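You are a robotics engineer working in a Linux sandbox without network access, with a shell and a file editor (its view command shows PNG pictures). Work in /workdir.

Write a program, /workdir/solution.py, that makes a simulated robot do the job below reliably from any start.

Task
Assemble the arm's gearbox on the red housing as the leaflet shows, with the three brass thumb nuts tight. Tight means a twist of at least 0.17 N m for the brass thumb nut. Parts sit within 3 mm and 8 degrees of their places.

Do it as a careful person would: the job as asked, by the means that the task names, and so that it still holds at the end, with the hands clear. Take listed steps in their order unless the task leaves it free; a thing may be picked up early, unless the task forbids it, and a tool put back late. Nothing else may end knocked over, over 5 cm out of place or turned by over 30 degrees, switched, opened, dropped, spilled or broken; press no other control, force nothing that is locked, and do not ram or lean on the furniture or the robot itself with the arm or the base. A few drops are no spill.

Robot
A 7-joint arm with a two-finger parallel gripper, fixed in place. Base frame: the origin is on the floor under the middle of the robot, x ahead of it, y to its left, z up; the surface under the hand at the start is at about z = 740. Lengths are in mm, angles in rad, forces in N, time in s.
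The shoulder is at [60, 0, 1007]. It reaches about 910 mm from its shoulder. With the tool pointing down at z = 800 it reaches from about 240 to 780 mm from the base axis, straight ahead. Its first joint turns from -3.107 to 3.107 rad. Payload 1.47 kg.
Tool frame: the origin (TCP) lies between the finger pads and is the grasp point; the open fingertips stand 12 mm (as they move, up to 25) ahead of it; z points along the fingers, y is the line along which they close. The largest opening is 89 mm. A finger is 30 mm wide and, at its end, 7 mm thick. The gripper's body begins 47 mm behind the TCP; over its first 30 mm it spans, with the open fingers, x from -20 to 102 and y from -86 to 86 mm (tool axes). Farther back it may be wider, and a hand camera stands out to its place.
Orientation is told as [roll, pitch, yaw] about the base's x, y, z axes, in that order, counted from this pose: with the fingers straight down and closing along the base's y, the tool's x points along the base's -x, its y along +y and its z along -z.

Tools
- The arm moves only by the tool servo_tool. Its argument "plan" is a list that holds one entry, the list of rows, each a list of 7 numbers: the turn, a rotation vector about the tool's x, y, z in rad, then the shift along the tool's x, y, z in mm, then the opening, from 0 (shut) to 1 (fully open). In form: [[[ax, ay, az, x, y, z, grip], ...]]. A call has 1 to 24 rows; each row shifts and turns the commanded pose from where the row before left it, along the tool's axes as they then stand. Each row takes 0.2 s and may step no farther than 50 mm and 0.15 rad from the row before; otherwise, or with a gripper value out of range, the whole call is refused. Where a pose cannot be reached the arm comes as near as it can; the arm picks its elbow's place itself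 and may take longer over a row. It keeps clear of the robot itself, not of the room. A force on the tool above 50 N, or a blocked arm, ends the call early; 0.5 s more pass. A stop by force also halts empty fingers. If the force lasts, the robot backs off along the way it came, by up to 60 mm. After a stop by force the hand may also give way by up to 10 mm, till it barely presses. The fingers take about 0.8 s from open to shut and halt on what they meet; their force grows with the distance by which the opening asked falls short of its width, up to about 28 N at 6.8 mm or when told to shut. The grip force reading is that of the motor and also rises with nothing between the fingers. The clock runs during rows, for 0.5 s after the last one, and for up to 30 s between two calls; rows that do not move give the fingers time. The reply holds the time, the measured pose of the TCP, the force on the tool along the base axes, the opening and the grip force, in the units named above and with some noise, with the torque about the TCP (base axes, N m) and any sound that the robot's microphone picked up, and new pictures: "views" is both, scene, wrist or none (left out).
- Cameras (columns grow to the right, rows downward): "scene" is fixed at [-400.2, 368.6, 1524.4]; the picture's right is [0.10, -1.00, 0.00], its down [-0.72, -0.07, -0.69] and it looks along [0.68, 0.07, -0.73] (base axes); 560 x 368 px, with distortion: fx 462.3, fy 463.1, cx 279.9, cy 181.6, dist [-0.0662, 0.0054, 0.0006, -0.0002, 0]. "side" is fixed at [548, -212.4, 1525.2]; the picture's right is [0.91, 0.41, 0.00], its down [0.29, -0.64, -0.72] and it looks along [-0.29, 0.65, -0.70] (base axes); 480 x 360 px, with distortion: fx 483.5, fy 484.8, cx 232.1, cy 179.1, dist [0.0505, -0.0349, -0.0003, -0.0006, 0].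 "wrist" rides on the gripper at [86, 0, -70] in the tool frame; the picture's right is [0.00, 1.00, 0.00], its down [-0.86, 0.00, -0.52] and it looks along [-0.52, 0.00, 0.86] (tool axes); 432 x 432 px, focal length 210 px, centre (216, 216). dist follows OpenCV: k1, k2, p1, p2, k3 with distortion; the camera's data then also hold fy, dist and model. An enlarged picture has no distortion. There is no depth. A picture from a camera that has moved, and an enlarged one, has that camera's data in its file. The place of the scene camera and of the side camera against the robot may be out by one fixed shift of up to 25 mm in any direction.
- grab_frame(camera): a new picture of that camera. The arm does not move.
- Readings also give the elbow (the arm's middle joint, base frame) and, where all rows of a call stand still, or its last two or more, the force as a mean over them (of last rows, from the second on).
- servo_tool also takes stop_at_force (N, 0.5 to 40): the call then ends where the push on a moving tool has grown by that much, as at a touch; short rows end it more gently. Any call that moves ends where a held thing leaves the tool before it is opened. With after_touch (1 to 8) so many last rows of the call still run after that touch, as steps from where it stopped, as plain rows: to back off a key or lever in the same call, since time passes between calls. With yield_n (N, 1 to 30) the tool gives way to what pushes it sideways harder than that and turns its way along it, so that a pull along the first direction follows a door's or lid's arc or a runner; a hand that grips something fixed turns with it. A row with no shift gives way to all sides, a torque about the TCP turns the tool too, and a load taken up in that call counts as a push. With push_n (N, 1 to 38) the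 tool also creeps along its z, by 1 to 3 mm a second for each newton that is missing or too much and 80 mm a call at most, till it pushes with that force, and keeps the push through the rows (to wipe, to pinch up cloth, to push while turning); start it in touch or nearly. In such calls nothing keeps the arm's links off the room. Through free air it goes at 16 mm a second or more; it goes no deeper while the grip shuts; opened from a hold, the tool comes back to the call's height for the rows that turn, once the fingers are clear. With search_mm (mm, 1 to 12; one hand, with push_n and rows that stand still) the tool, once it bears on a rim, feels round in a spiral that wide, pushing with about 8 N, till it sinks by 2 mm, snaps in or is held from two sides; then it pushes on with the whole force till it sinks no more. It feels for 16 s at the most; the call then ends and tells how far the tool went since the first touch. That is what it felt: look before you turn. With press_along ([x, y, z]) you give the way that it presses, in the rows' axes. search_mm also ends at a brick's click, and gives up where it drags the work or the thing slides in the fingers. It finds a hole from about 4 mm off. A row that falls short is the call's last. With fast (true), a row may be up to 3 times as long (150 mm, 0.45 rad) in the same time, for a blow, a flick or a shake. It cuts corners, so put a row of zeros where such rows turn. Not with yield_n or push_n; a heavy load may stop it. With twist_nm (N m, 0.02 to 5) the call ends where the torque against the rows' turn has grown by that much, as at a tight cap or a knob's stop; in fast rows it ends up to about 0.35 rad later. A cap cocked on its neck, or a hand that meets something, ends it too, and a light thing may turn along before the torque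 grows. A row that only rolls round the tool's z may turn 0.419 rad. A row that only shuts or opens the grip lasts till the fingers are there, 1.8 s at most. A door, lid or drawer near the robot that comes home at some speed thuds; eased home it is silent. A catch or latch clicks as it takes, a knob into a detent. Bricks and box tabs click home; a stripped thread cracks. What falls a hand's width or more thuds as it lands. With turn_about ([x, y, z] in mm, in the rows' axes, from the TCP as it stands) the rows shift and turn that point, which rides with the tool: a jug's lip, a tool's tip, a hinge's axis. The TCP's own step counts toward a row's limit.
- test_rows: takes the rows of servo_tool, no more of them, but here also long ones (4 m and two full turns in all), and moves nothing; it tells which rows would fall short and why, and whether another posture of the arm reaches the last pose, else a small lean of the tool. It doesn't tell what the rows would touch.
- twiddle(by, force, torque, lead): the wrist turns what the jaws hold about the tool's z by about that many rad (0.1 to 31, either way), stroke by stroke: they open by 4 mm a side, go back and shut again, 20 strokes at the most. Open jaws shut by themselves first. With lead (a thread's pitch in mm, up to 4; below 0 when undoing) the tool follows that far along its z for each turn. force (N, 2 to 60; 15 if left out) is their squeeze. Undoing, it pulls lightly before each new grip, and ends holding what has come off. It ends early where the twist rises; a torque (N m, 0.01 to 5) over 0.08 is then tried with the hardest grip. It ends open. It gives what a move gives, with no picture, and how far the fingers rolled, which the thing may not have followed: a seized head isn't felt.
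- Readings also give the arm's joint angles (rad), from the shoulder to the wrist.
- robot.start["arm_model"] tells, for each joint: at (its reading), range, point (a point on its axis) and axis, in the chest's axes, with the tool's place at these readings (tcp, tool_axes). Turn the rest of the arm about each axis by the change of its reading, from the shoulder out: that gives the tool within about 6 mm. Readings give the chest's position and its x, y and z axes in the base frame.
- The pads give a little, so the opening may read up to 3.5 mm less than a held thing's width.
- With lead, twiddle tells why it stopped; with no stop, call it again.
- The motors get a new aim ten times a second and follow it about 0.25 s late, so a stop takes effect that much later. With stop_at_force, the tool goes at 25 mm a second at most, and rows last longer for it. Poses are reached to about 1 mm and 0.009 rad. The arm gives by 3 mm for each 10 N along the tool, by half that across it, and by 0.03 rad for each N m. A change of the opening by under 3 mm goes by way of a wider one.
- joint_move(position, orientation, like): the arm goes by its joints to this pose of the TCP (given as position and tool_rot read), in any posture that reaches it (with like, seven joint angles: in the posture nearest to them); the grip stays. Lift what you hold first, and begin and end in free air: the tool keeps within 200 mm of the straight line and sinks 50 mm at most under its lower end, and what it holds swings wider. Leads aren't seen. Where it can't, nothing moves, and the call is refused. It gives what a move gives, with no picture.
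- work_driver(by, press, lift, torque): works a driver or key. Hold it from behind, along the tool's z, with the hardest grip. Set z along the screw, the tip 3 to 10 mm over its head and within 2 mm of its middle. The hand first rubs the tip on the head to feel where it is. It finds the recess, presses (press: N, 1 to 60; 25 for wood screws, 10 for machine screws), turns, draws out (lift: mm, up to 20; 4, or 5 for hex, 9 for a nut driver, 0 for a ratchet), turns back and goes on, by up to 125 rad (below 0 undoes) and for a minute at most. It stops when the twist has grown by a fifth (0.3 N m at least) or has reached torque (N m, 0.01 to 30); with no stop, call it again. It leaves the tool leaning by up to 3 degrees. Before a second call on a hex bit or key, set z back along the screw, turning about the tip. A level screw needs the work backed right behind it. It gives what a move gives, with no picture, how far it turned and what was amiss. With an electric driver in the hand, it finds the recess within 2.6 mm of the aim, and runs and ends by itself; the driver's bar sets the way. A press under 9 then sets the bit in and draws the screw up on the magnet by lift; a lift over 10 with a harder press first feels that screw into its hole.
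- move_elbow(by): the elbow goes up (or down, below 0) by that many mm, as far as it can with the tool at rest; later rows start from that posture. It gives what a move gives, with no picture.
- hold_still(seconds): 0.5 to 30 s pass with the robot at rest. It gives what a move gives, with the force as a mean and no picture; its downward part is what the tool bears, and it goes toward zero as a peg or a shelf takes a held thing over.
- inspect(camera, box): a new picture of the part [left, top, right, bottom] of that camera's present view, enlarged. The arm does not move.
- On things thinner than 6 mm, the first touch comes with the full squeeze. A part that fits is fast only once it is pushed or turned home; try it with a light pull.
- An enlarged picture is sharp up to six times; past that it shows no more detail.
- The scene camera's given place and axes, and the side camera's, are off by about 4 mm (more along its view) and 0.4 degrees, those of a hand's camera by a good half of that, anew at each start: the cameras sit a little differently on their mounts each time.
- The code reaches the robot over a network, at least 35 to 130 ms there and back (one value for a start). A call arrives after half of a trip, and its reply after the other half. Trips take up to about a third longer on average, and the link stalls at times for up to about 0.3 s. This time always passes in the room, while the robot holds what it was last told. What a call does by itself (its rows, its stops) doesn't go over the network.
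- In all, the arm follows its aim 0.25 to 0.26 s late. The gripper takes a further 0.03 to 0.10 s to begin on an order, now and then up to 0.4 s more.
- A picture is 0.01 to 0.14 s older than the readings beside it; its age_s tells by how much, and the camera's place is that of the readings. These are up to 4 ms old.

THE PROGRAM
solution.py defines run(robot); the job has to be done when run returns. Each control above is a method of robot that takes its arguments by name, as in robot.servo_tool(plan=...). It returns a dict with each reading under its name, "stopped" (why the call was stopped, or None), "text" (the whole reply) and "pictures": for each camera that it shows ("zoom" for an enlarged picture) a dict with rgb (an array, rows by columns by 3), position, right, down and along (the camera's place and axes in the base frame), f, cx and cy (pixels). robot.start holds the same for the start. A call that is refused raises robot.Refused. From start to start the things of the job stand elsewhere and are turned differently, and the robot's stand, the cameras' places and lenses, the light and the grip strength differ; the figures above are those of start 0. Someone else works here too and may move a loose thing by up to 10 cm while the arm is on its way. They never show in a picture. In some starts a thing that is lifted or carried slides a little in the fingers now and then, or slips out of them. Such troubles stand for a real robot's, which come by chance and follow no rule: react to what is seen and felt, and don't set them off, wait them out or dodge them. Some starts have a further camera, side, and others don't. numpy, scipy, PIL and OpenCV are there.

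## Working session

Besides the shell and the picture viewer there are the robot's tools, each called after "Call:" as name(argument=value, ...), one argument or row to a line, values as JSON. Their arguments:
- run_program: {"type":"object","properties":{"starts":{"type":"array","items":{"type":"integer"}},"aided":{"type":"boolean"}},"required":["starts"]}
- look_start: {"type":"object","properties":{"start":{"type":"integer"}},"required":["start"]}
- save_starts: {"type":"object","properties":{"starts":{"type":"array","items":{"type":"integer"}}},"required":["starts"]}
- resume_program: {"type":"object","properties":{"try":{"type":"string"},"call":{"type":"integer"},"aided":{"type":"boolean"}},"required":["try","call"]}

Start 0 reads:
time_s: 0.0
position: [95.2, 391.3, 1076.9]
tool_rot: [0.0, 0.0, 0.0]
wrist_force: [0.0, 0.4, -0.2]
torque: [0.0, -0.01, 0.01]
grip_width: 89.0
finger_force: 0.1
joint angles: [1.475, -0.291, 0.005, 2.025, 0.002, 1.407, -1.662]
elbow: [57.3, -33.3, 1301.7]
chest position: [0.1, -0.1, 1007.1]
chest axes: [[1.0, 0.0, 0.0], [0.0, 1.0, 0.0], [0.0, 0.0, 1.0]]
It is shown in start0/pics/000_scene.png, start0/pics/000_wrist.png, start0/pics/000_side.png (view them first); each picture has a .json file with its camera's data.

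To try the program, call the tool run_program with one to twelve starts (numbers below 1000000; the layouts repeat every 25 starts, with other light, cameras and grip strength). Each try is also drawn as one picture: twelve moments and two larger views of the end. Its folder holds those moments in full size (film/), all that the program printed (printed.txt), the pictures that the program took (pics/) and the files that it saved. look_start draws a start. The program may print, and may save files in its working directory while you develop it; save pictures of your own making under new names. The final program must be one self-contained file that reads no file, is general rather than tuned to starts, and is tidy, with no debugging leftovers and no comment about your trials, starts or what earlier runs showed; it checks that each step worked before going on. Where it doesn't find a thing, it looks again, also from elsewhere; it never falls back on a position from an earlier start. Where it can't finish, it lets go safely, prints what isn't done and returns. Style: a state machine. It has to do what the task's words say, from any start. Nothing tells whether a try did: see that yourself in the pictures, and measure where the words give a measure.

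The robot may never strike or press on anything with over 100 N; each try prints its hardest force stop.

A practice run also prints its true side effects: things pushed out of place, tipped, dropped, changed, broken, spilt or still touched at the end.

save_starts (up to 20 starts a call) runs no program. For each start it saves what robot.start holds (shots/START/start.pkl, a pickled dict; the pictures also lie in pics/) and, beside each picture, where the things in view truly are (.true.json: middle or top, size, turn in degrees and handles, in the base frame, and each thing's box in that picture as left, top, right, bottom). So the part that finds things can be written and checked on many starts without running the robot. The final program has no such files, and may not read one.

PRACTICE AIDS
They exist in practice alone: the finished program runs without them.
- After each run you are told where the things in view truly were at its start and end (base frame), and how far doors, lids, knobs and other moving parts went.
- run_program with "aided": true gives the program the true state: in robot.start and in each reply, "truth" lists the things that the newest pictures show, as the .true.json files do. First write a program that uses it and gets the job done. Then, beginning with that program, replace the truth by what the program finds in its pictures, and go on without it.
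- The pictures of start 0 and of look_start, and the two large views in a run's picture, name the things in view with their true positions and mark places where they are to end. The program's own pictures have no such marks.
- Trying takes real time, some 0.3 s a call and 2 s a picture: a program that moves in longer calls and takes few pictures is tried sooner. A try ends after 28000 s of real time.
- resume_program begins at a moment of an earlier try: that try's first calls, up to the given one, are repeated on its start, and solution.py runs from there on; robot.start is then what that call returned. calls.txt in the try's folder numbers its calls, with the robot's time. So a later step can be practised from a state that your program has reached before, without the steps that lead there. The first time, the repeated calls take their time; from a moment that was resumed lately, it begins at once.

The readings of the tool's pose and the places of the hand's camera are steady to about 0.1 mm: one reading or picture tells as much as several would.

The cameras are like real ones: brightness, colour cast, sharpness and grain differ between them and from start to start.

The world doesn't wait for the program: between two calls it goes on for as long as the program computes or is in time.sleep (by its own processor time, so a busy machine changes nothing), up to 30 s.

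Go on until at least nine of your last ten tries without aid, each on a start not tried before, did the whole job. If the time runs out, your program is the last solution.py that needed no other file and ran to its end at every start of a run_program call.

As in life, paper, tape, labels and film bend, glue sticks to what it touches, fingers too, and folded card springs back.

```bash
cd /workdir; ls -laR . | head -50; cat start0/pics/*.json; nproc; free -g; python3 -c "import cv2, numpy, scipy; print(cv2.__version__, numpy.__version__, scipy.__version__)"
```

```text
.:
total 16
drwxr-xr-x  4 agent agent 4096 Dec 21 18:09 .
drwxr-xr-x 22 root  root  4096 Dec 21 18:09 ..
drwxr-xr-x  2 agent agent 4096 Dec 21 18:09 pics
drwxr-xr-x  3 agent agent 4096 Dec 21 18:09 start0

./pics:
total 8
drwxr-xr-x 2 agent agent 4096 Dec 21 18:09 .
drwxr-xr-x 4 agent agent 4096 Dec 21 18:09 ..

./start0:
total 12
drwxr-xr-x 3 agent agent 4096 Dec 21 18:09 .
drwxr-xr-x 4 agent agent 4096 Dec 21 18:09 ..
drwxr-xr-x 2 agent agent 4096 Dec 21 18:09 pics

./start0/pics:
total 832
drwxr-xr-x 2 agent agent   4096 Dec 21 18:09 .
drwxr-xr-x 3 agent agent   4096 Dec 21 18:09 ..
-rw-r--r-- 1 agent agent    276 Jan  1  1970 000_scene.json
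-rw-r--r-- 1 agent agent 302773 Jan  1  1970 000_scene.png
-rw-r--r-- 1 agent agent    275 Jan  1  1970 000_side.json
-rw-r--r-- 1 agent agent 258408 Jan  1  1970 000_side.png
-rw-r--r-- 1 agent agent    191 Jan  1  1970 000_wrist.json
-rw-r--r-- 1 agent agent 262696 Jan  1  1970 000_wrist.png
{"position": [-400.2, 368.6, 1524.4], "right": [0.0988, -0.9951, 0.0], "down": [-0.7226, -0.0717, -0.6875], "along": [0.6841, 0.0679, -0.7262], "f": 462.3, "cx": 279.9, "cy": 181.6, "fy": 463.1, "dist": [-0.0662, 0.0054, 0.0006, -0.0002, 0], "model": "radial", "age_s": 0.106}{"position": [548.0, -212.4, 1525.2], "right": [0.9123, 0.4095, 0.0], "down": [0.2858, -0.6369, -0.716], "along": [-0.2932, 0.6532, -0.6981], "f": 483.5, "cx": 232.1, "cy": 179.1, "fy": 484.8, "dist": [0.0505, -0.0349, -0.0003, -0.0006, 0], "model": "radial", "age_s": 0.113}{"position": [10.3, 391.2, 1147.3], "right": [-0.0007, 1.0, 0.0014], "down": [0.8561, -0.0001, 0.517], "along": [0.517, 0.0015, -0.8561], "f": 210.1, "cx": 216.0, "cy": 216.0, "age_s": 0.117}2
               total        used        free      shared  buff/cache   available
Mem:               3           0           3           0           0           3
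Swap:              0           0           0
4.12.0 2.3.5 1.16.1
```

View /workdir/start0/pics/000_scene.png

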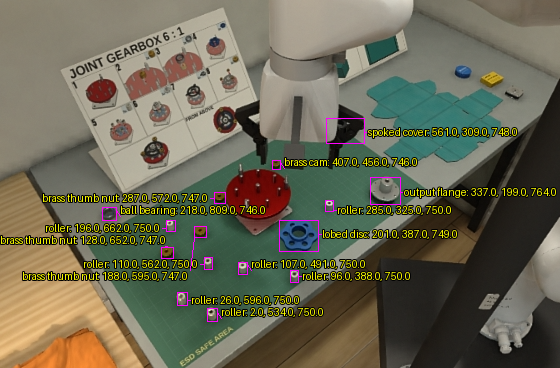

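View /workdir/start0/pics/000_wrist.png

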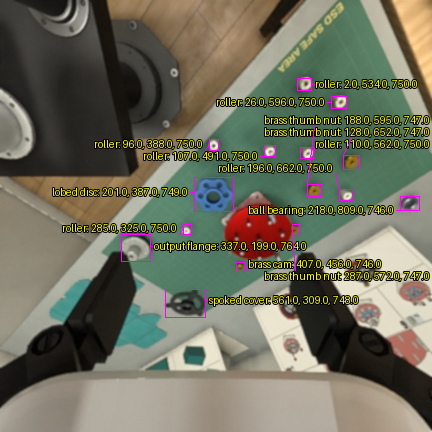

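View /workdir/start0/pics/000_side.png

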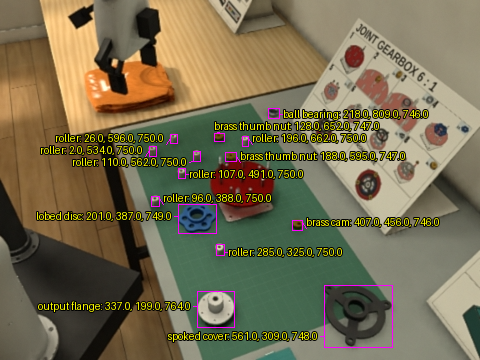

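Call:
save_starts(
  starts=[0,1,2,3,4,5,6,7,8,9,10,11],
)

```text
shots/0: start.pkl, pics/000_scene.true.json, pics/000_wrist.true.json, pics/000_side.true.json
shots/1: start.pkl, pics/000_scene.true.json, pics/000_wrist.true.json, pics/000_side.true.json
shots/2: start.pkl, pics/000_scene.true.json, pics/000_wrist.true.json, pics/000_side.true.json
shots/3: start.pkl, pics/000_scene.true.json, pics/000_wrist.true.json, pics/000_side.true.json
shots/4: start.pkl, pics/000_scene.true.json, pics/000_wrist.true.json, pics/000_side.true.json
shots/5: start.pkl, pics/000_scene.true.json, pics/000_wrist.true.json, pics/000_side.true.json
shots/6: start.pkl, pics/000_scene.true.json, pics/000_wrist.true.json, pics/000_side.true.json
shots/7: start.pkl, pics/000_scene.true.json, pics/000_wrist.true.json, pics/000_side.true.json
shots/8: start.pkl, pics/000_scene.true.json, pics/000_wrist.true.json, pics/000_side.true.json
shots/9: start.pkl, pics/000_scene.true.json, pics/000_wrist.true.json, pics/000_side.true.json
shots/10: start.pkl, pics/000_scene.true.json, pics/000_wrist.true.json, pics/000_side.true.json
shots/11: start.pkl, pics/000_scene.true.json, pics/000_wrist.true.json, pics/000_side.true.json
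```

```bash
cd /workdir; cat > solution.py <<'E'
import numpy as np, pickle
def run(robot):
    s=robot.start
    print({k:v for k,v in s.items() if k not in('pictures',)})
    r=robot.inspect(camera='scene',box=[55,5,255,185]); print(r['text'])
    r=robot.inspect(camera='scene',box=[60,50,160,130])
    r=robot.inspect(camera='scene',box=[140,10,240,100])
    r=robot.inspect(camera='scene',box=[90,100,190,180])
    r=robot.inspect(camera='scene',box=[165,70,255,150])
    r=robot.inspect(camera='scene',box=[210,155,320,260])
    r=robot.inspect(camera='side',box=[170,150,290,240])
    r=robot.inspect(camera='side',box=[180,270,260,340])
    r=robot.inspect(camera='side',box=[310,275,400,355])
    print({k:(v if k!='pictures' else {a:{c:(d if c!='rgb' else d.shape) for c,d in b.items()} for a,b in v.items()}) for k,v in r.items()})
E
```

```text
(no output)
```

Call:
run_program(
  starts=[0],
  aided=true,
)

```text
start 0: the program ran to its end; ended at 1 s after 9 calls; force stops 0; side effects: none; picture: runs/002_start0/film.png
truly, at the start (base frame, mm): brass cam middle [407.0, 456.0, 746.0], turned 179.0 degrees; ball bearing middle [218.0, 809.0, 746.0], turned -153.0 degrees; lobed disc middle [201.0, 387.0, 749.0], turned -58.0 degrees; roller middle [285.0, 325.0, 750.0], turned 87.0 degrees; roller middle [110.0, 562.0, 750.0], turned -140.0 degrees; roller middle [2.0, 534.0, 750.0], turned 69.0 degrees; roller middle [107.0, 491.0, 750.0], turned 129.0 degrees; roller middle [96.0, 388.0, 750.0], turned 36.0 degrees; roller middle [196.0, 662.0, 750.0], turned -154.0 degrees; roller middle [26.0, 596.0, 750.0], turned -93.0 degrees; output flange middle [337.0, 199.0, 764.0], turned -99.0 degrees; spoked cover middle [561.0, 309.0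, 748.0], turned 66.0 degrees; brass thumb nut middle [287.0, 572.0, 747.0], turned 126.0 degrees; brass thumb nut middle [128.0, 652.0, 747.0], turned -21.0 degrees; brass thumb nut middle [188.0, 595.0, 747.0], turned 5.0 degrees
truly, at the end (base frame, mm): brass cam middle [407.0, 456.0, 746.0], turned 179.0 degrees; ball bearing middle [218.0, 809.0, 746.0], turned -153.0 degrees; lobed disc middle [201.0, 387.0, 749.0], turned -58.0 degrees; roller middle [285.0, 325.0, 750.0], turned 87.0 degrees; roller middle [110.0, 562.0, 750.0], turned -140.0 degrees; roller middle [2.0, 534.0, 750.0], turned 69.0 degrees; roller middle [107.0, 491.0, 750.0], turned 129.0 degrees; roller middle [96.0, 388.0, 750.0], turned 36.0 degrees; roller middle [196.0, 662.0, 750.0], turned -154.0 degrees; roller middle [26.0, 596.0, 750.0], turned -93.0 degrees; output flange middle [337.0, 199.0, 764.0], turned -99.0 degrees; spoked cover middle [561.0, 309.0, 748.0], turned 66.0 degrees; brass thumb nut middle [287.0, 572.0, 747.0], turned 126.0 degrees; brass thumb nut middle [128.0, 652.0, 747.0], turned -21.0 degrees; brass thumb nut middle [188.0, 595.0, 747.0], turned 5.0 degrees
ped': None, 'text': '4.52 times; it has an f, cx and cy of its own', '4.52 times; it has an f, cx and cy of its own': '', 'truth': [{'name': 'brass cam', 'centre': [407.0, 456.0, 746.0], 'size': [20.0, 20.0, 12.0], 'yaw': 179.0, 'tilt': 0, 'foot_top_z': [740.0, 752.0]}, {'name': 'ball bearing', 'centre': [218.0, 809.0, 746.0], 'size': [30.0, 30.0, 12.0], 'yaw': -153.0, 'tilt': 0, 'foot_top_z': [740.0, 752.0]}, {'name': 'lobed disc', 'centre': [201.0, 387.0, 749.0], 'size': [74.0, 81.0, 18.0], 'yaw': -58.0, 'tilt': 0, 'foot_top_z': [740.0, 758.0]}, {'name': 'roller', 'centre': [285.0, 325.0, 750.0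], 'size': [16.0, 16.0, 20.0], 'yaw': 87.0, 'tilt': 0, 'foot_top_z': [740.0, 760.0]}, {'name': 'roller', 'centre': [110.0, 562.0, 750.0], 'size': [16.0, 16.0, 20.0], 'yaw': -140.0, 'tilt': 0, 'foot_top_z': [740.0, 760.0]}, {'name': 'roller', 'centre': [2.0, 534.0, 750.0], 'size': [16.0, 16.0, 20.0], 'yaw': 69.0, 'tilt': 0, 'foot_top_z': [740.0, 760.0]}, {'name': 'roller', 'centre': [107.0, 491.0, 750.0], 'size': [16.0, 16.0, 20.0], 'yaw': 129.0, 'tilt': 0, 'foot_top_z': [740.0, 760.0]}, {'name': 'roller', 'centre': [96.0, 388.0, 750.0], 'size': [16.0, 16.0, 20.0], 'yaw': 36.0, 'tilt': 0, 'foot_top_z': [740.0, 760.0]}, {'name': 'roller', 'centre': [196.0, 662.0, 750.0], 'size': [16.0, 16.0, 20.0], 'yaw': -154.0, 'tilt': 0, 'foot_top_z': [740.0, 760.0]}, {'name': 'roller', 'centre': [26.0, 596.0, 750.0], 'size': [16.0, 16.0, 20.0], 'yaw': -93.0, 'tilt': 0, 'foot_top_z': [740.0, 760.0]}, {'name': 'output flange', 'centre': [337.0, 199.0, 764.0], 'size': [66.0, 66.0, 48.0], 'yaw': -99.0, 'tilt': 0, 'foot_top_z': [740.0, 788.0]}, {'name': 'spoked cover', 'centre': [561.0, 309.0, 748.0], 'size': [123.0, 124.0, 17.0], 'yaw': 66.0, 'tilt': 0, 'foot_top_z': [740.0, 757.0]}, {'name': 'brass thumb nut', 'centre': [287.0, 572.0, 747.0], 'size': [24.0, 24.0, 14.0], 'yaw': 126.0, 'tilt': 0, 'foot_top_z': [740.0, 754.0]}, {'name': 'brass thumb nut', 'centre': [128.0, 652.0, 747.0], 'size': [24.0, 24.0, 14.0], 'yaw': -21.0, 'tilt': 0, 'foot_top_z': [740.0, 754.0]}, {'name': 'brass thumb nut', 'centre': [188.0, 595.0, 747.0], 'size': [24.0, 24.0, 14.0], 'yaw': 5.0, 'tilt': 0, 'foot_top_z': [740.0, 754.0]}], 'pictures': {'zoom': {'position': array([ 548. , -212.4, 1525.2]), 'right': array([0.9123, 0.4095, 0.    ]), 'down': array([ 0.2858, -0.6369, -0.716 ]), 'along': array([-0.2932,  0.6532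, -0.6981]), 'f': 2186.8, 'cx': -312.4, 'cy': -429.8, 'age_s': 0.119, 'rgb': (358, 480, 3)}}}
```

```bash
cd /workdir; ls -R runs/002_start0 shots/0; head -c 6000 runs/002_start0/printed.txt; cat runs/002_start0/calls.txt
```

```text
runs/002_start0:
calls.txt
film
film.png
pics
printed.txt
solution.py

runs/002_start0/film:
00_0s.png
01_0s.png
02_0s.png
03_0s.png
04_0s.png
05_0s.png
06_1s.png
07_1s.png
08_1s.png
09_1s.png
10_1s.png
11_1s.png

runs/002_start0/pics:
000_scene.json
000_scene.png
000_side.json
000_side.png
000_wrist.json
000_wrist.png
001_zoom.json
001_zoom.png
002_zoom.json
002_zoom.png
003_zoom.json
003_zoom.png
004_zoom.json
004_zoom.png
005_zoom.json
005_zoom.png
006_zoom.json
006_zoom.png
007_zoom.json
007_zoom.png
008_zoom.json
008_zoom.png
009_zoom.json
009_zoom.png

shots/0:
pics
start.pkl

shots/0/pics:
000_scene.json
000_scene.png
000_scene.true.json
000_side.json
000_side.png
000_side.true.json
000_wrist.json
000_wrist.png
000_wrist.true.json
{'stopped': None, 'text': 'time_s: 0.0\nposition: [95.2, 391.3, 1076.9]\ntool_rot: [0.0, 0.0, 0.0]\nwrist_force: [0.0, 0.4, -0.2]\ntorque: [0.0, -0.01, 0.01]\ngrip_width: 89.0\nfinger_force: 0.1\njoint angles: [1.475, -0.291, 0.005, 2.025, 0.002, 1.407, -1.662]\nelbow: [57.3, -33.3, 1301.7]\nchest position: [0.1, -0.1, 1007.1]\nchest axes: [[1.0, 0.0, 0.0], [0.0, 1.0, 0.0], [0.0, 0.0, 1.0]]', 'time_s': 0.0, 'position': [95.2, 391.3, 1076.9], 'tool_rot': [0.0, 0.0, 0.0], 'wrist_force': [0.0, 0.4, -0.2], 'torque': [0.0, -0.01, 0.01], 'grip_width': 89.0, 'finger_force': 0.1, 'joint angles': [1.475, -0.291, 0.005, 2.025, 0.002, 1.407, -1.662], 'elbow': [57.3, -33.3, 1301.7], 'chest position': [0.1, -0.1, 1007.1], 'chest axes': [[1.0, 0.0, 0.0], [0.0, 1.0, 0.0], [0.0, 0.0, 1.0]], 'truth': [{'name': 'brass cam',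 'centre': [407.0, 456.0, 746.0], 'size': [20.0, 20.0, 12.0], 'yaw': 179.0, 'tilt': 0, 'foot_top_z': [740.0, 752.0]}, {'name': 'ball bearing', 'centre': [218.0, 809.0, 746.0], 'size': [30.0, 30.0, 12.0], 'yaw': -153.0, 'tilt': 0, 'foot_top_z': [740.0, 752.0]}, {'name': 'lobed disc', 'centre': [201.0, 387.0, 749.0], 'size': [74.0, 81.0, 18.0], 'yaw': -58.0, 'tilt': 0, 'foot_top_z': [740.0, 758.0]}, {'name': 'roller', 'centre': [285.0, 325.0, 750.0], 'size': [16.0, 16.0, 20.0], 'yaw': 87.0, 'tilt': 0, 'foot_top_z': [740.0, 760.0]}, {'name': 'roller', 'centre': [110.0, 562.0, 750.0], 'size': [16.0, 16.0, 20.0], 'yaw': -140.0, 'tilt': 0, 'foot_top_z': [740.0, 760.0]}, {'name': 'roller', 'centre': [2.0, 534.0, 750.0], 'size': [16.0, 16.0, 20.0], 'yaw': 69.0, 'tilt': 0, 'foot_top_z': [740.0, 760.0]}, {'name': 'roller', 'centre': [107.0, 491.0, 750.0], 'size': [16.0, 16.0, 20.0], 'yaw': 129.0, 'tilt': 0, 'foot_top_z': [740.0, 760.0]}, {'name': 'roller', 'centre': [96.0, 388.0, 750.0], 'size': [16.0, 16.0, 20.0], 'yaw': 36.0, 'tilt': 0, 'foot_top_z': [740.0, 760.0]}, {'name': 'roller', 'centre': [196.0, 662.0, 750.0], 'size': [16.0, 16.0, 20.0], 'yaw': -154.0, 'tilt': 0, 'foot_top_z': [740.0, 760.0]}, {'name': 'roller', 'centre': [26.0, 596.0, 750.0], 'size': [16.0, 16.0, 20.0], 'yaw': -93.0, 'tilt': 0, 'foot_top_z': [740.0, 760.0]}, {'name': 'output flange', 'centre': [337.0, 199.0, 764.0], 'size': [66.0, 66.0, 48.0], 'yaw': -99.0, 'tilt': 0, 'foot_top_z': [740.0, 788.0]}, {'name': 'spoked cover', 'centre': [561.0, 309.0, 748.0], 'size': [123.0, 124.0, 17.0], 'yaw': 66.0, 'tilt': 0, 'foot_top_z': [740.0, 757.0]}, {'name': 'brass thumb nut', 'centre': [287.0, 572.0, 747.0], 'size': [24.0, 24.0, 14.0], 'yaw': 126.0, 'tilt': 0, 'foot_top_z': [740.0, 754.0]}, {'name': 'brass thumb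 nut', 'centre': [128.0, 652.0, 747.0], 'size': [24.0, 24.0, 14.0], 'yaw': -21.0, 'tilt': 0, 'foot_top_z': [740.0, 754.0]}, {'name': 'brass thumb nut', 'centre': [188.0, 595.0, 747.0], 'size': [24.0, 24.0, 14.0], 'yaw': 5.0, 'tilt': 0, 'foot_top_z': [740.0, 754.0]}], 'arm_model': {'at': [1.47498, -0.2906, 0.00506, 2.02493, 0.0014, 1.40726, -1.6619], 'range': [[-3.05433, 3.05433], [-2.02458, 2.05949], [-3.05433, 3.05433], [-0.05236, 3.15905], [-3.05433, 3.05433], [-1.65806, 3.10669], [-3.05433, 3.05433]], 'point': [[60.0, 0.0, 0.0], [60.0, 0.0, 0.0], [52.0, -83.6, 280.7], [56.5, -33.5, 295.8], [88.4, 315.6, 316.5], [88.4, 315.6, 316.5], [95.3, 391.3, 219.5]], 'axis': [[0.0, 0.0, 1.0], [-0.9954, 0.0957, 0.0], [-0.0274, -0.2853, 0.9581], [-0.9959, 0.0909, -0.0014], [0.0899, 0.9826, -0.1628], [-0.9958, 0.0911, -0.0001], [0.0001, 0.0001, -1.0]], 'slides': [False, False, False, False, False, False, False], 'tcp': [95.3, 391.3, 69.7], 'tool_axes': [[-1.0, 0.0001, -0.0001], [0.0001, 1.0, 0.0001], [0.0001, 0.0001, -1.0]]}}
2.00 times; it has an f, cx and cy of its own
{'stopped': None, 'text': '4.52 times; it has an f, cx and cy of its own', '4.52 times; it has an f, cx and cy of its own': '', 'truth': [{'name': 'brass cam', 'centre': [407.0, 456.0, 746.0], 'size': [20.0, 20.0, 12.0], 'yaw': 179.0, 'tilt': 0, 'foot_top_z': [740.0, 752.0]}, {'name': 'ball bearing', 'centre': [218.0, 809.0, 746.0], 'size': [30.0, 30.0, 12.0], 'yaw': -153.0, 'tilt': 0, 'foot_top_z': [740.0, 752.0]}, {'name': 'lobed disc', 'centre': [201.0, 387.0, 749.0], 'size': [74.0, 81.0, 18.0], 'yaw': -58.0, 'tilt': 0, 'foot_top_z': [740.0, 758.0]}, {'name': 'roller', 'centre': [285.0, 325.0, 750.0], 'size': [16.0, 16.0, 20.0], 'yaw': 87.0, 'tilt': 0, 'foot_top_z': [740.0, 760.0]}, {'name': 'roller', 'centre': [110.0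, 562.0, 750.0], 'size': [16.0, 16.0, 20.0], 'yaw': -140.0, 'tilt': 0, 'foot_top_z': [740.0, 760.0]}, {'name': 'roller', 'centre': [2.0, 534.0, 750.0], 'size': [16.0, 16.0, 20.0], 'yaw': 69.0, 'tilt': 0, 'foot_top_z': [740.0, 760.0]}, {'name': 'roller', 'centre': [107.0, 491.0, 750.0], 'size': [16.0, 16.0, 20.0], 'yaw': 129.0, 'tilt': 0, 'foot_top_z': [740.0, 760.0]}, {'name': 'roller', 'centre': [96.0, 388.0, 750.0], 'size': [16.0, 16.0, 20.0], 'yaw': 36.0, 'tilt': 0, 'foot_top_z': [740.0, 760.0]}, {'name': 'roller', 'centre': [196.0, 662.0, 750.0], 'size': [16.0, 16.0, 20.0], 'yaw': -154.0, 'tilt': 0, 'foot_top_z': [740.0, 760.0]}, {'name': 'roller', 'centre': [26.0, 596.0, 750.0], 'size': [16.0, 16.0, 20.0], 'yaw': -93.0, 'tilt': 0, 'foot_top_z': [740.0, 760.0]}, {'name': 'output flange', 'centre': [337.0, 199.0, 764.0], 'size': [66.0, 66.0, 48.0], 'yaw': -99.0, 'tilt': 0, 'foot_top_z': [740.0, 788.0]}, {'name': 'spoked cover', 'centre': [561.0, 309.0, 748.0], 'size': [123.0, 124.0, 17.0], 'yaw': 66.0, 'tilt': 0, 'foot_top_z': [740.0, 757.0]}, {'name': 'brass thumb nut', 'centre': [287.0, 572.0, 747.0], 'size': [24.0, 24.0, 14.0], 'yaw': 126.0, 'tilt': 0, 'foot_top_z': [740.0, 754.0]}, {'name': 'brass thumb nut', 'centre': [128.0, 652.0, 747.0], 'size': [24.0, 24.0, 14.0], 'yaw': -21.0, 'tilt': 0, 'foot_top_z': [740.0, 754.0]}, {'name': 'brass thumb nut', 'centre': [188.0, 595.0, 747.0], 'size': [24.0, 24.0, 14.0], 'yaw': 5.0, 'tilt': 0, 'foot_top_z': [740.0, 754.0]}], 'pictures': {'zoom': {'position': array([ 548. , -212.4, 1525.2]), 'right': arra1 0.1 s inspect
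2 0.1 s inspect
3 0.2 s inspect
4 0.2 s inspect
5 0.3 s inspect
6 0.4 s inspect
7 0.4 s inspect
8 0.5 s inspect
9 0.5 s inspect
```

View /workdir/runs/002_start0/film.png

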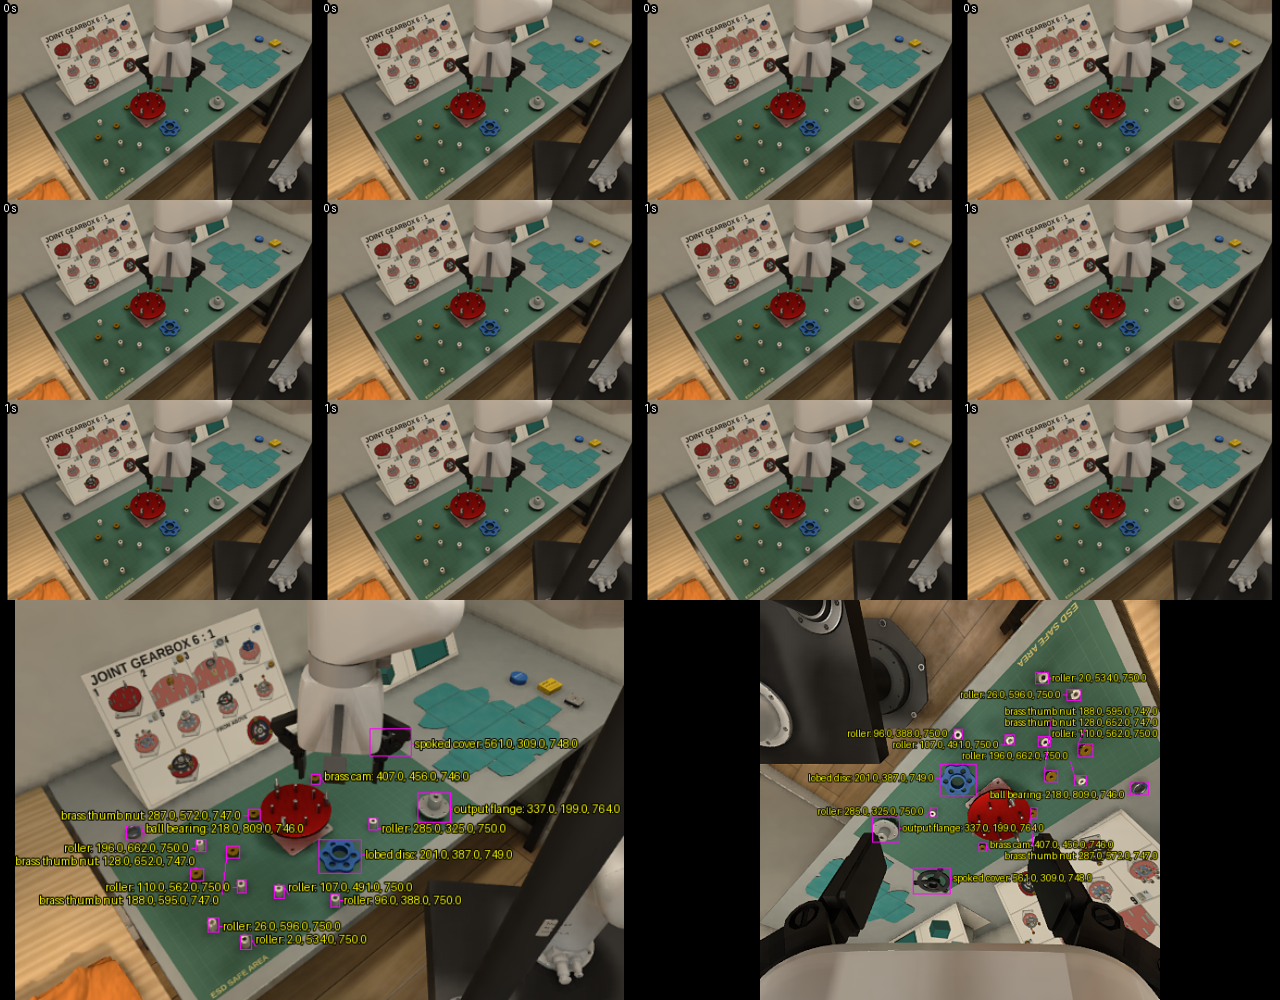

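```bash
cd /workdir; cat > mont.py <<'E'
import sys, cv2, numpy as np
def mont(files,out,cols=2,w=None):
    ims=[cv2.imread(f) if isinstance(f,str) else f for f in files]
    if w: ims=[cv2.resize(i,(w,int(i.shape[0]*w/i.shape[1])),interpolation=cv2.INTER_CUBIC if w>i.shape[1] else cv2.INTER_AREA) for i in ims]
    H=max(i.shape[0] for i in ims);W=max(i.shape[1] for i in ims)
    rows=(len(ims)+cols-1)//cols
    M=np.zeros((rows*H,cols*W,3),np.uint8)
    for k,i in enumerate(ims):
        M[k//cols*H:k//cols*H+i.shape[0],k%cols*W:k%cols*W+i.shape[1]]=i
    cv2.imwrite(out,M)
if __name__=='__main__':
    mont(sys.argv[4:],sys.argv[1],int(sys.argv[2]),int(sys.argv[3]) or None)
E
P=runs/002_start0/pics; python3 mont.py /tmp/a.png 2 750 $P/00{2,3,4,5}_zoom.png;  python3 mont.py /tmp/b.png 2 600 $P/00{6,7,8,9}_zoom.png
```

```text
(no output)
```

View /tmp/a.png

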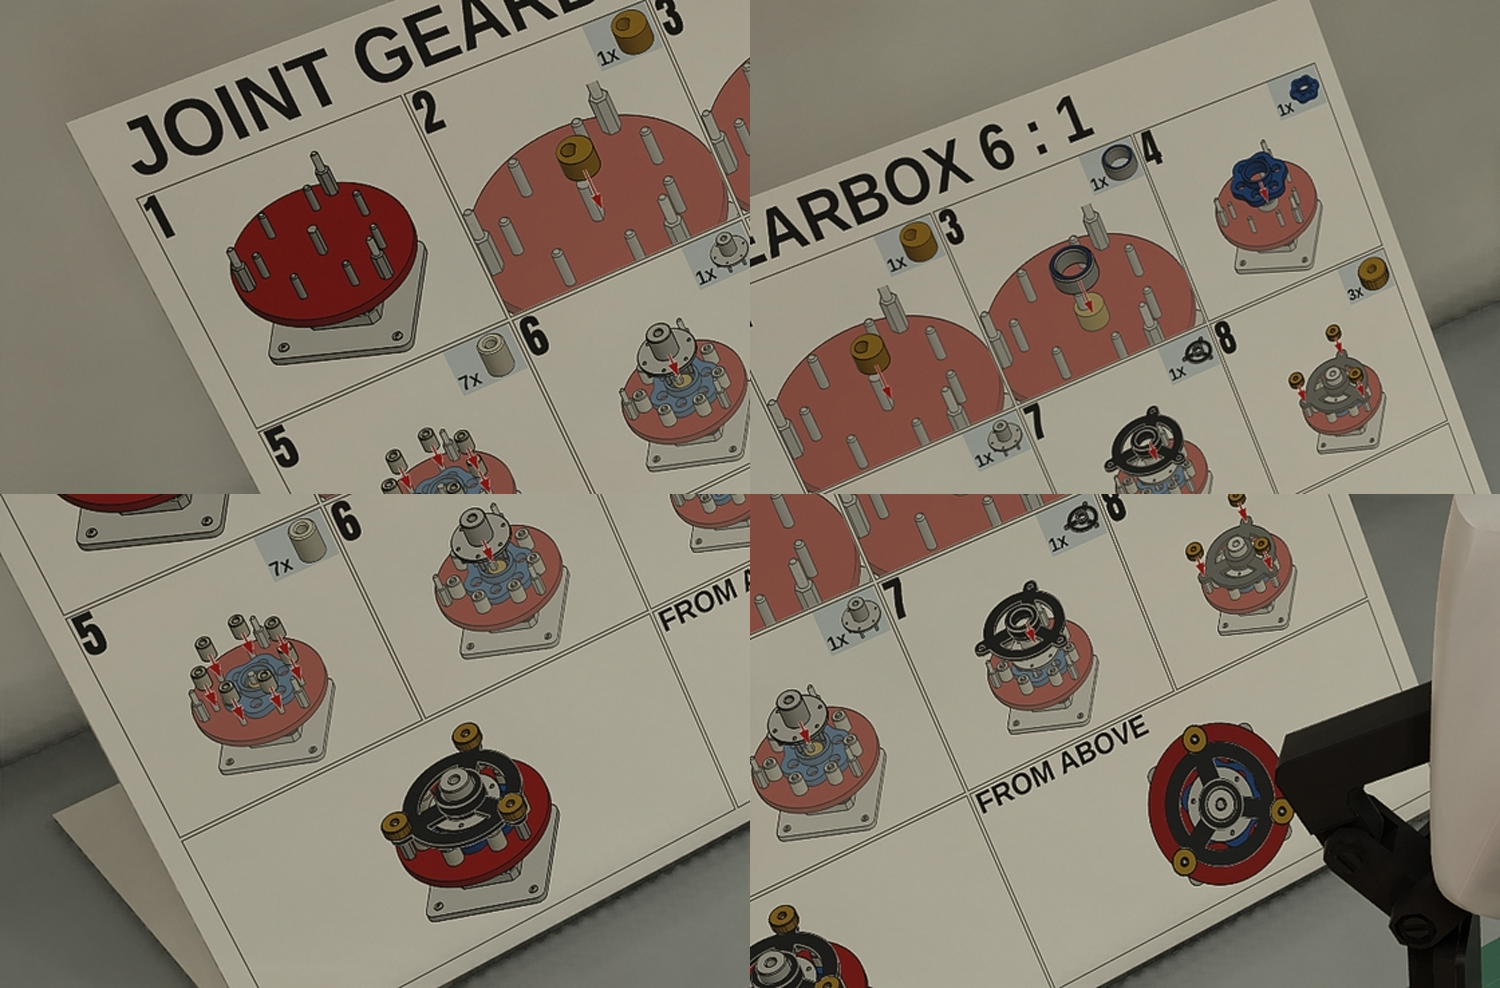

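View /tmp/b.png

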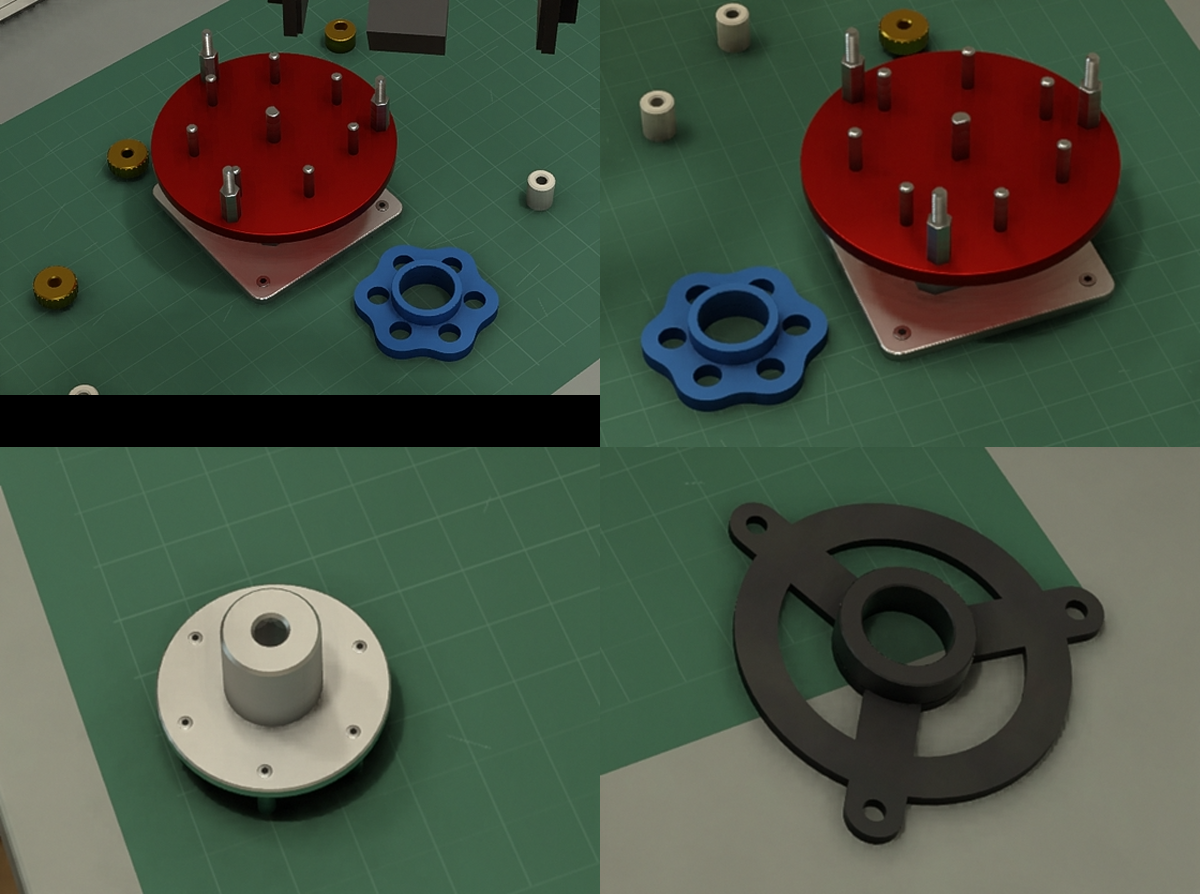

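```bash
cd /workdir; python3 mont.py /tmp/a.png 3 0 shots/{0,1,2,3,4,5,6,7,8,9,10,11}/pics/000_scene.png; python3 mont.py /tmp/b.png 4 0 shots/{0,1,2,3,4,5,6,7,8,9,10,11}/pics/000_wrist.png
python3 - <<'E'
import pickle,json,numpy as np
for i in range(12):
    s=pickle.load(open(f'shots/{i}/start.pkl','rb'))
    print(i,s['position'],s['tool_rot'],s['chest position'],s['joint angles'],s['grip_width'],{k:(v['rgb'].shape,v['f'],v['position'].round().tolist()) for k,v in s['pictures'].items()})
print(open('shots/1/pics/000_scene.true.json').read()[:1500])
E
```

```text
0 [95.2, 391.3, 1076.9] [0.0, 0.0, 0.0] [0.1, -0.1, 1007.1] [1.475, -0.291, 0.005, 2.025, 0.002, 1.407, -1.662] 89.0 {'scene': ((368, 560, 3), 462.3, [-400.0, 369.0, 1524.0]), 'wrist': ((432, 432, 3), 210.1, [10.0, 391.0, 1147.0]), 'side': ((360, 480, 3), 483.5, [548.0, -212.0, 1525.0])}
1 [433.0, 312.6, 1029.8] [0.0, 0.0, 0.0] [-0.2, -0.2, 1007.0] [0.661, 0.026, 0.037, 1.829, -0.002, 1.286, -2.443] 88.9 {'scene': ((368, 560, 3), 427.5, [339.0, -446.0, 1596.0]), 'wrist': ((432, 432, 3), 210.1, [347.0, 312.0, 1100.0]), 'side': ((360, 480, 3), 488.5, [681.0, 485.0, 1596.0])}
2 [389.3, 250.1, 1076.4] [0.0, 0.0, 0.0] [-0.0, 0.1, 1007.2] [0.766, -0.223, -0.103, 1.962, -0.023, 1.401, -2.471] 88.8 {'scene': ((368, 560, 3), 427.2, [-548.0, 581.0, 1369.0]), 'wrist': ((432, 432, 3), 210.1, [304.0, 251.0, 1147.0]), 'side': ((360, 480, 3), 455.9, [341.0, -325.0, 1369.0])}
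3 [339.1, 315.1, 1124.7] [0.0, -0.002, 0.0] [-0.1, 0.2, 1007.0] [0.798, -0.178, 0.042, 1.78, 0.007, 1.538, -2.302] 88.9 {'scene': ((368, 560, 3), 400.3, [-324.0, 567.0, 1516.0]), 'wrist': ((432, 432, 3), 210.1, [253.0, 315.0, 1195.0]), 'side': ((360, 480, 3), 488.5, [438.0, -449.0, 1754.0])}
4 [376.3, 269.2, 1099.7] [0.0, 0.0, 0.0] [0.2, 0.1, 1007.0] [0.759, -0.208, -0.047, 1.881, -0.01, 1.468, -2.428] 88.7 {'scene': ((368, 560, 3), 459.9, [-269.0, 407.0, 1601.0]), 'wrist': ((432, 432, 3), 210.1, [291.0, 269.0, 1171.0]), 'side': ((360, 480, 3), 373.3, [240.0, 900.0, 1600.0])}
5 [270.7, 387.7, 1032.7] [0.0, 0.0, 0.0] [-0.0, -0.1, 1007.1] [1.045, -0.127, 0.026, 1.991, 0.003, 1.278, -2.072] 88.9 {'scene': ((368, 560, 3), 450.5, [348.0, -167.0, 1428.0]), 'wrist': ((432, 432, 3), 210.1, [185.0, 387.0, 1103.0]), 'side': ((360, 480, 3), 447.2, [-228.0, 592.0, 1427.0])}
6 [452.6, 196.6, 1061.2] [0.0, 0.0, 0.0] [0.2, 0.1, 1007.2] [0.777, -0.143, -0.288, 1.922, -0.042, 1.358, -2.642] 88.6 {'scene': ((368, 560, 3), 463.4, [15.0, 790.0, 1501.0]), 'wrist': ((432, 432, 3), 210.1, [367.0, 196.0, 1132.0]), 'side': ((360, 480, 3), 487.9, [219.0, -414.0, 1623.0])}
7 [43.5, 455.4, 1051.4] [0.0, 0.0, 0.0] [-0.0, -0.0, 1007.0] [1.593, -0.08, 0.012, 1.888, 0.002, 1.333, -1.536] 88.9 {'scene': ((368, 560, 3), 460.2, [286.0, -229.0, 1521.0]), 'wrist': ((432, 432, 3), 210.1, [-42.0, 456.0, 1122.0]), 'side': ((360, 480, 3), 433.4, [-149.0, 867.0, 1519.0])}
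8 [366.2, 388.7, 1077.0] [0.0, 0.0, 0.0] [0.1, 0.0, 1007.2] [0.888, 0.056, 0.016, 1.66, -0.002, 1.426, -2.238] 88.6 {'scene': ((368, 560, 3), 464.1, [83.0, 1114.0, 1509.0]), 'wrist': ((432, 432, 3), 210.1, [281.0, 389.0, 1148.0]), 'side': ((360, 480, 3), 408.3, [312.0, -650.0, 1343.0])}
9 [81.3, 432.6, 1060.4] [0.0, 0.0, 0.0] [-0.0, 0.1, 1007.0] [1.515, -0.157, 0.005, 1.944, 0.002, 1.356, -1.62] 88.9 {'scene': ((368, 560, 3), 430.2, [-157.0, 828.0, 1506.0]), 'wrist': ((432, 432, 3), 210.1, [-4.0, 432.0, 1131.0]), 'side': ((360, 480, 3), 449.0, [398.0, -258.0, 1507.0])}
10 [419.2, 330.8, 1072.1] [0.0, 0.0, 0.0] [0.1, -0.0, 1007.1] [0.712, 0.031, 0.033, 1.703, -0.002, 1.407, -2.396] 88.7 {'scene': ((368, 560, 3), 464.1, [311.0, 729.0, 1658.0]), 'wrist': ((432, 432, 3), 210.1, [333.0, 330.0, 1143.0]), 'side': ((360, 480, 3), 351.6, [405.0, -491.0, 1640.0])}
11 [440.2, -142.2, 1051.6] [0.0, 0.0, 0.0] [0.1, 0.1, 1007.1] [-0.792, -0.271, 0.379, 2.056, 0.101, 1.337, 2.693] 88.9 {'scene': ((368, 560, 3), 392.0, [7.0, 575.0, 1352.0]), 'wrist': ((432, 432, 3), 210.1, [354.0, -142.0, 1122.0]), 'side': ((360, 480, 3), 400.7, [-12.0, -593.0, 1353.0])}
{"time_s": 0.0, "things": [{"name": "brass cam", "centre": [527.0, 94.0, 746.0], "size": [20.0, 20.0, 12.0], "yaw": -106.0, "tilt": 0, "foot_top_z": [740.0, 752.0], "box": [262, 166, 271, 176]}, {"name": "ball bearing", "centre": [503.0, 168.0, 746.0], "size": [30.0, 30.0, 12.0], "yaw": -97.0, "tilt": 0, "foot_top_z": [740.0, 752.0], "box": [241, 145, 253, 157]}, {"name": "lobed disc", "centre": [534.0, -128.0, 749.0], "size": [74.0, 81.0, 18.0], "yaw": 85.0, "tilt": 0, "foot_top_z": [740.0, 758.0], "box": [287, 232, 323, 267]}, {"name": "roller", "centre": [480.0, 216.0, 750.0], "size": [16.0, 16.0, 20.0], "yaw": 68.0, "tilt": 0, "foot_top_z":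 [740.0, 760.0], "box": [228, 134, 236, 144]}, {"name": "roller", "centre": [685.0, 28.0, 750.0], "size": [16.0, 16.0, 20.0], "yaw": 34.0, "tilt": 0, "foot_top_z": [740.0, 760.0], "box": [333, 166, 341, 176]}, {"name": "roller", "centre": [402.0, -41.0, 750.0], "size": [16.0, 16.0, 20.0], "yaw": 154.0, "tilt": 0, "foot_top_z": [740.0, 760.0], "box": [231, 229, 239, 239]}, {"name": "roller", "centre": [652.0, 66.0, 750.0], "size": [16.0, 16.0, 20.0], "yaw": 161.0, "tilt": 0, "foot_top_z": [740.0, 760.0]}, {"name": "roller", "centre": [630.0, 255.0, 750.0], "size": [16.0, 16.0, 20.0], "yaw": 97.0, "tilt": 0, "foot_top_z": [740.0, 760.0], "box": [278, 107, 284, 116]}, {"name": "roller", "centre": [510.0, 55.0, 750.0], "size": [16.0, 16.0, 20.0], "yaw": -101.0, "tilt": 0, "foot_top_z": [740.0, 760.0], "box": [262, 180, 269, 190]}, {"name": 
```

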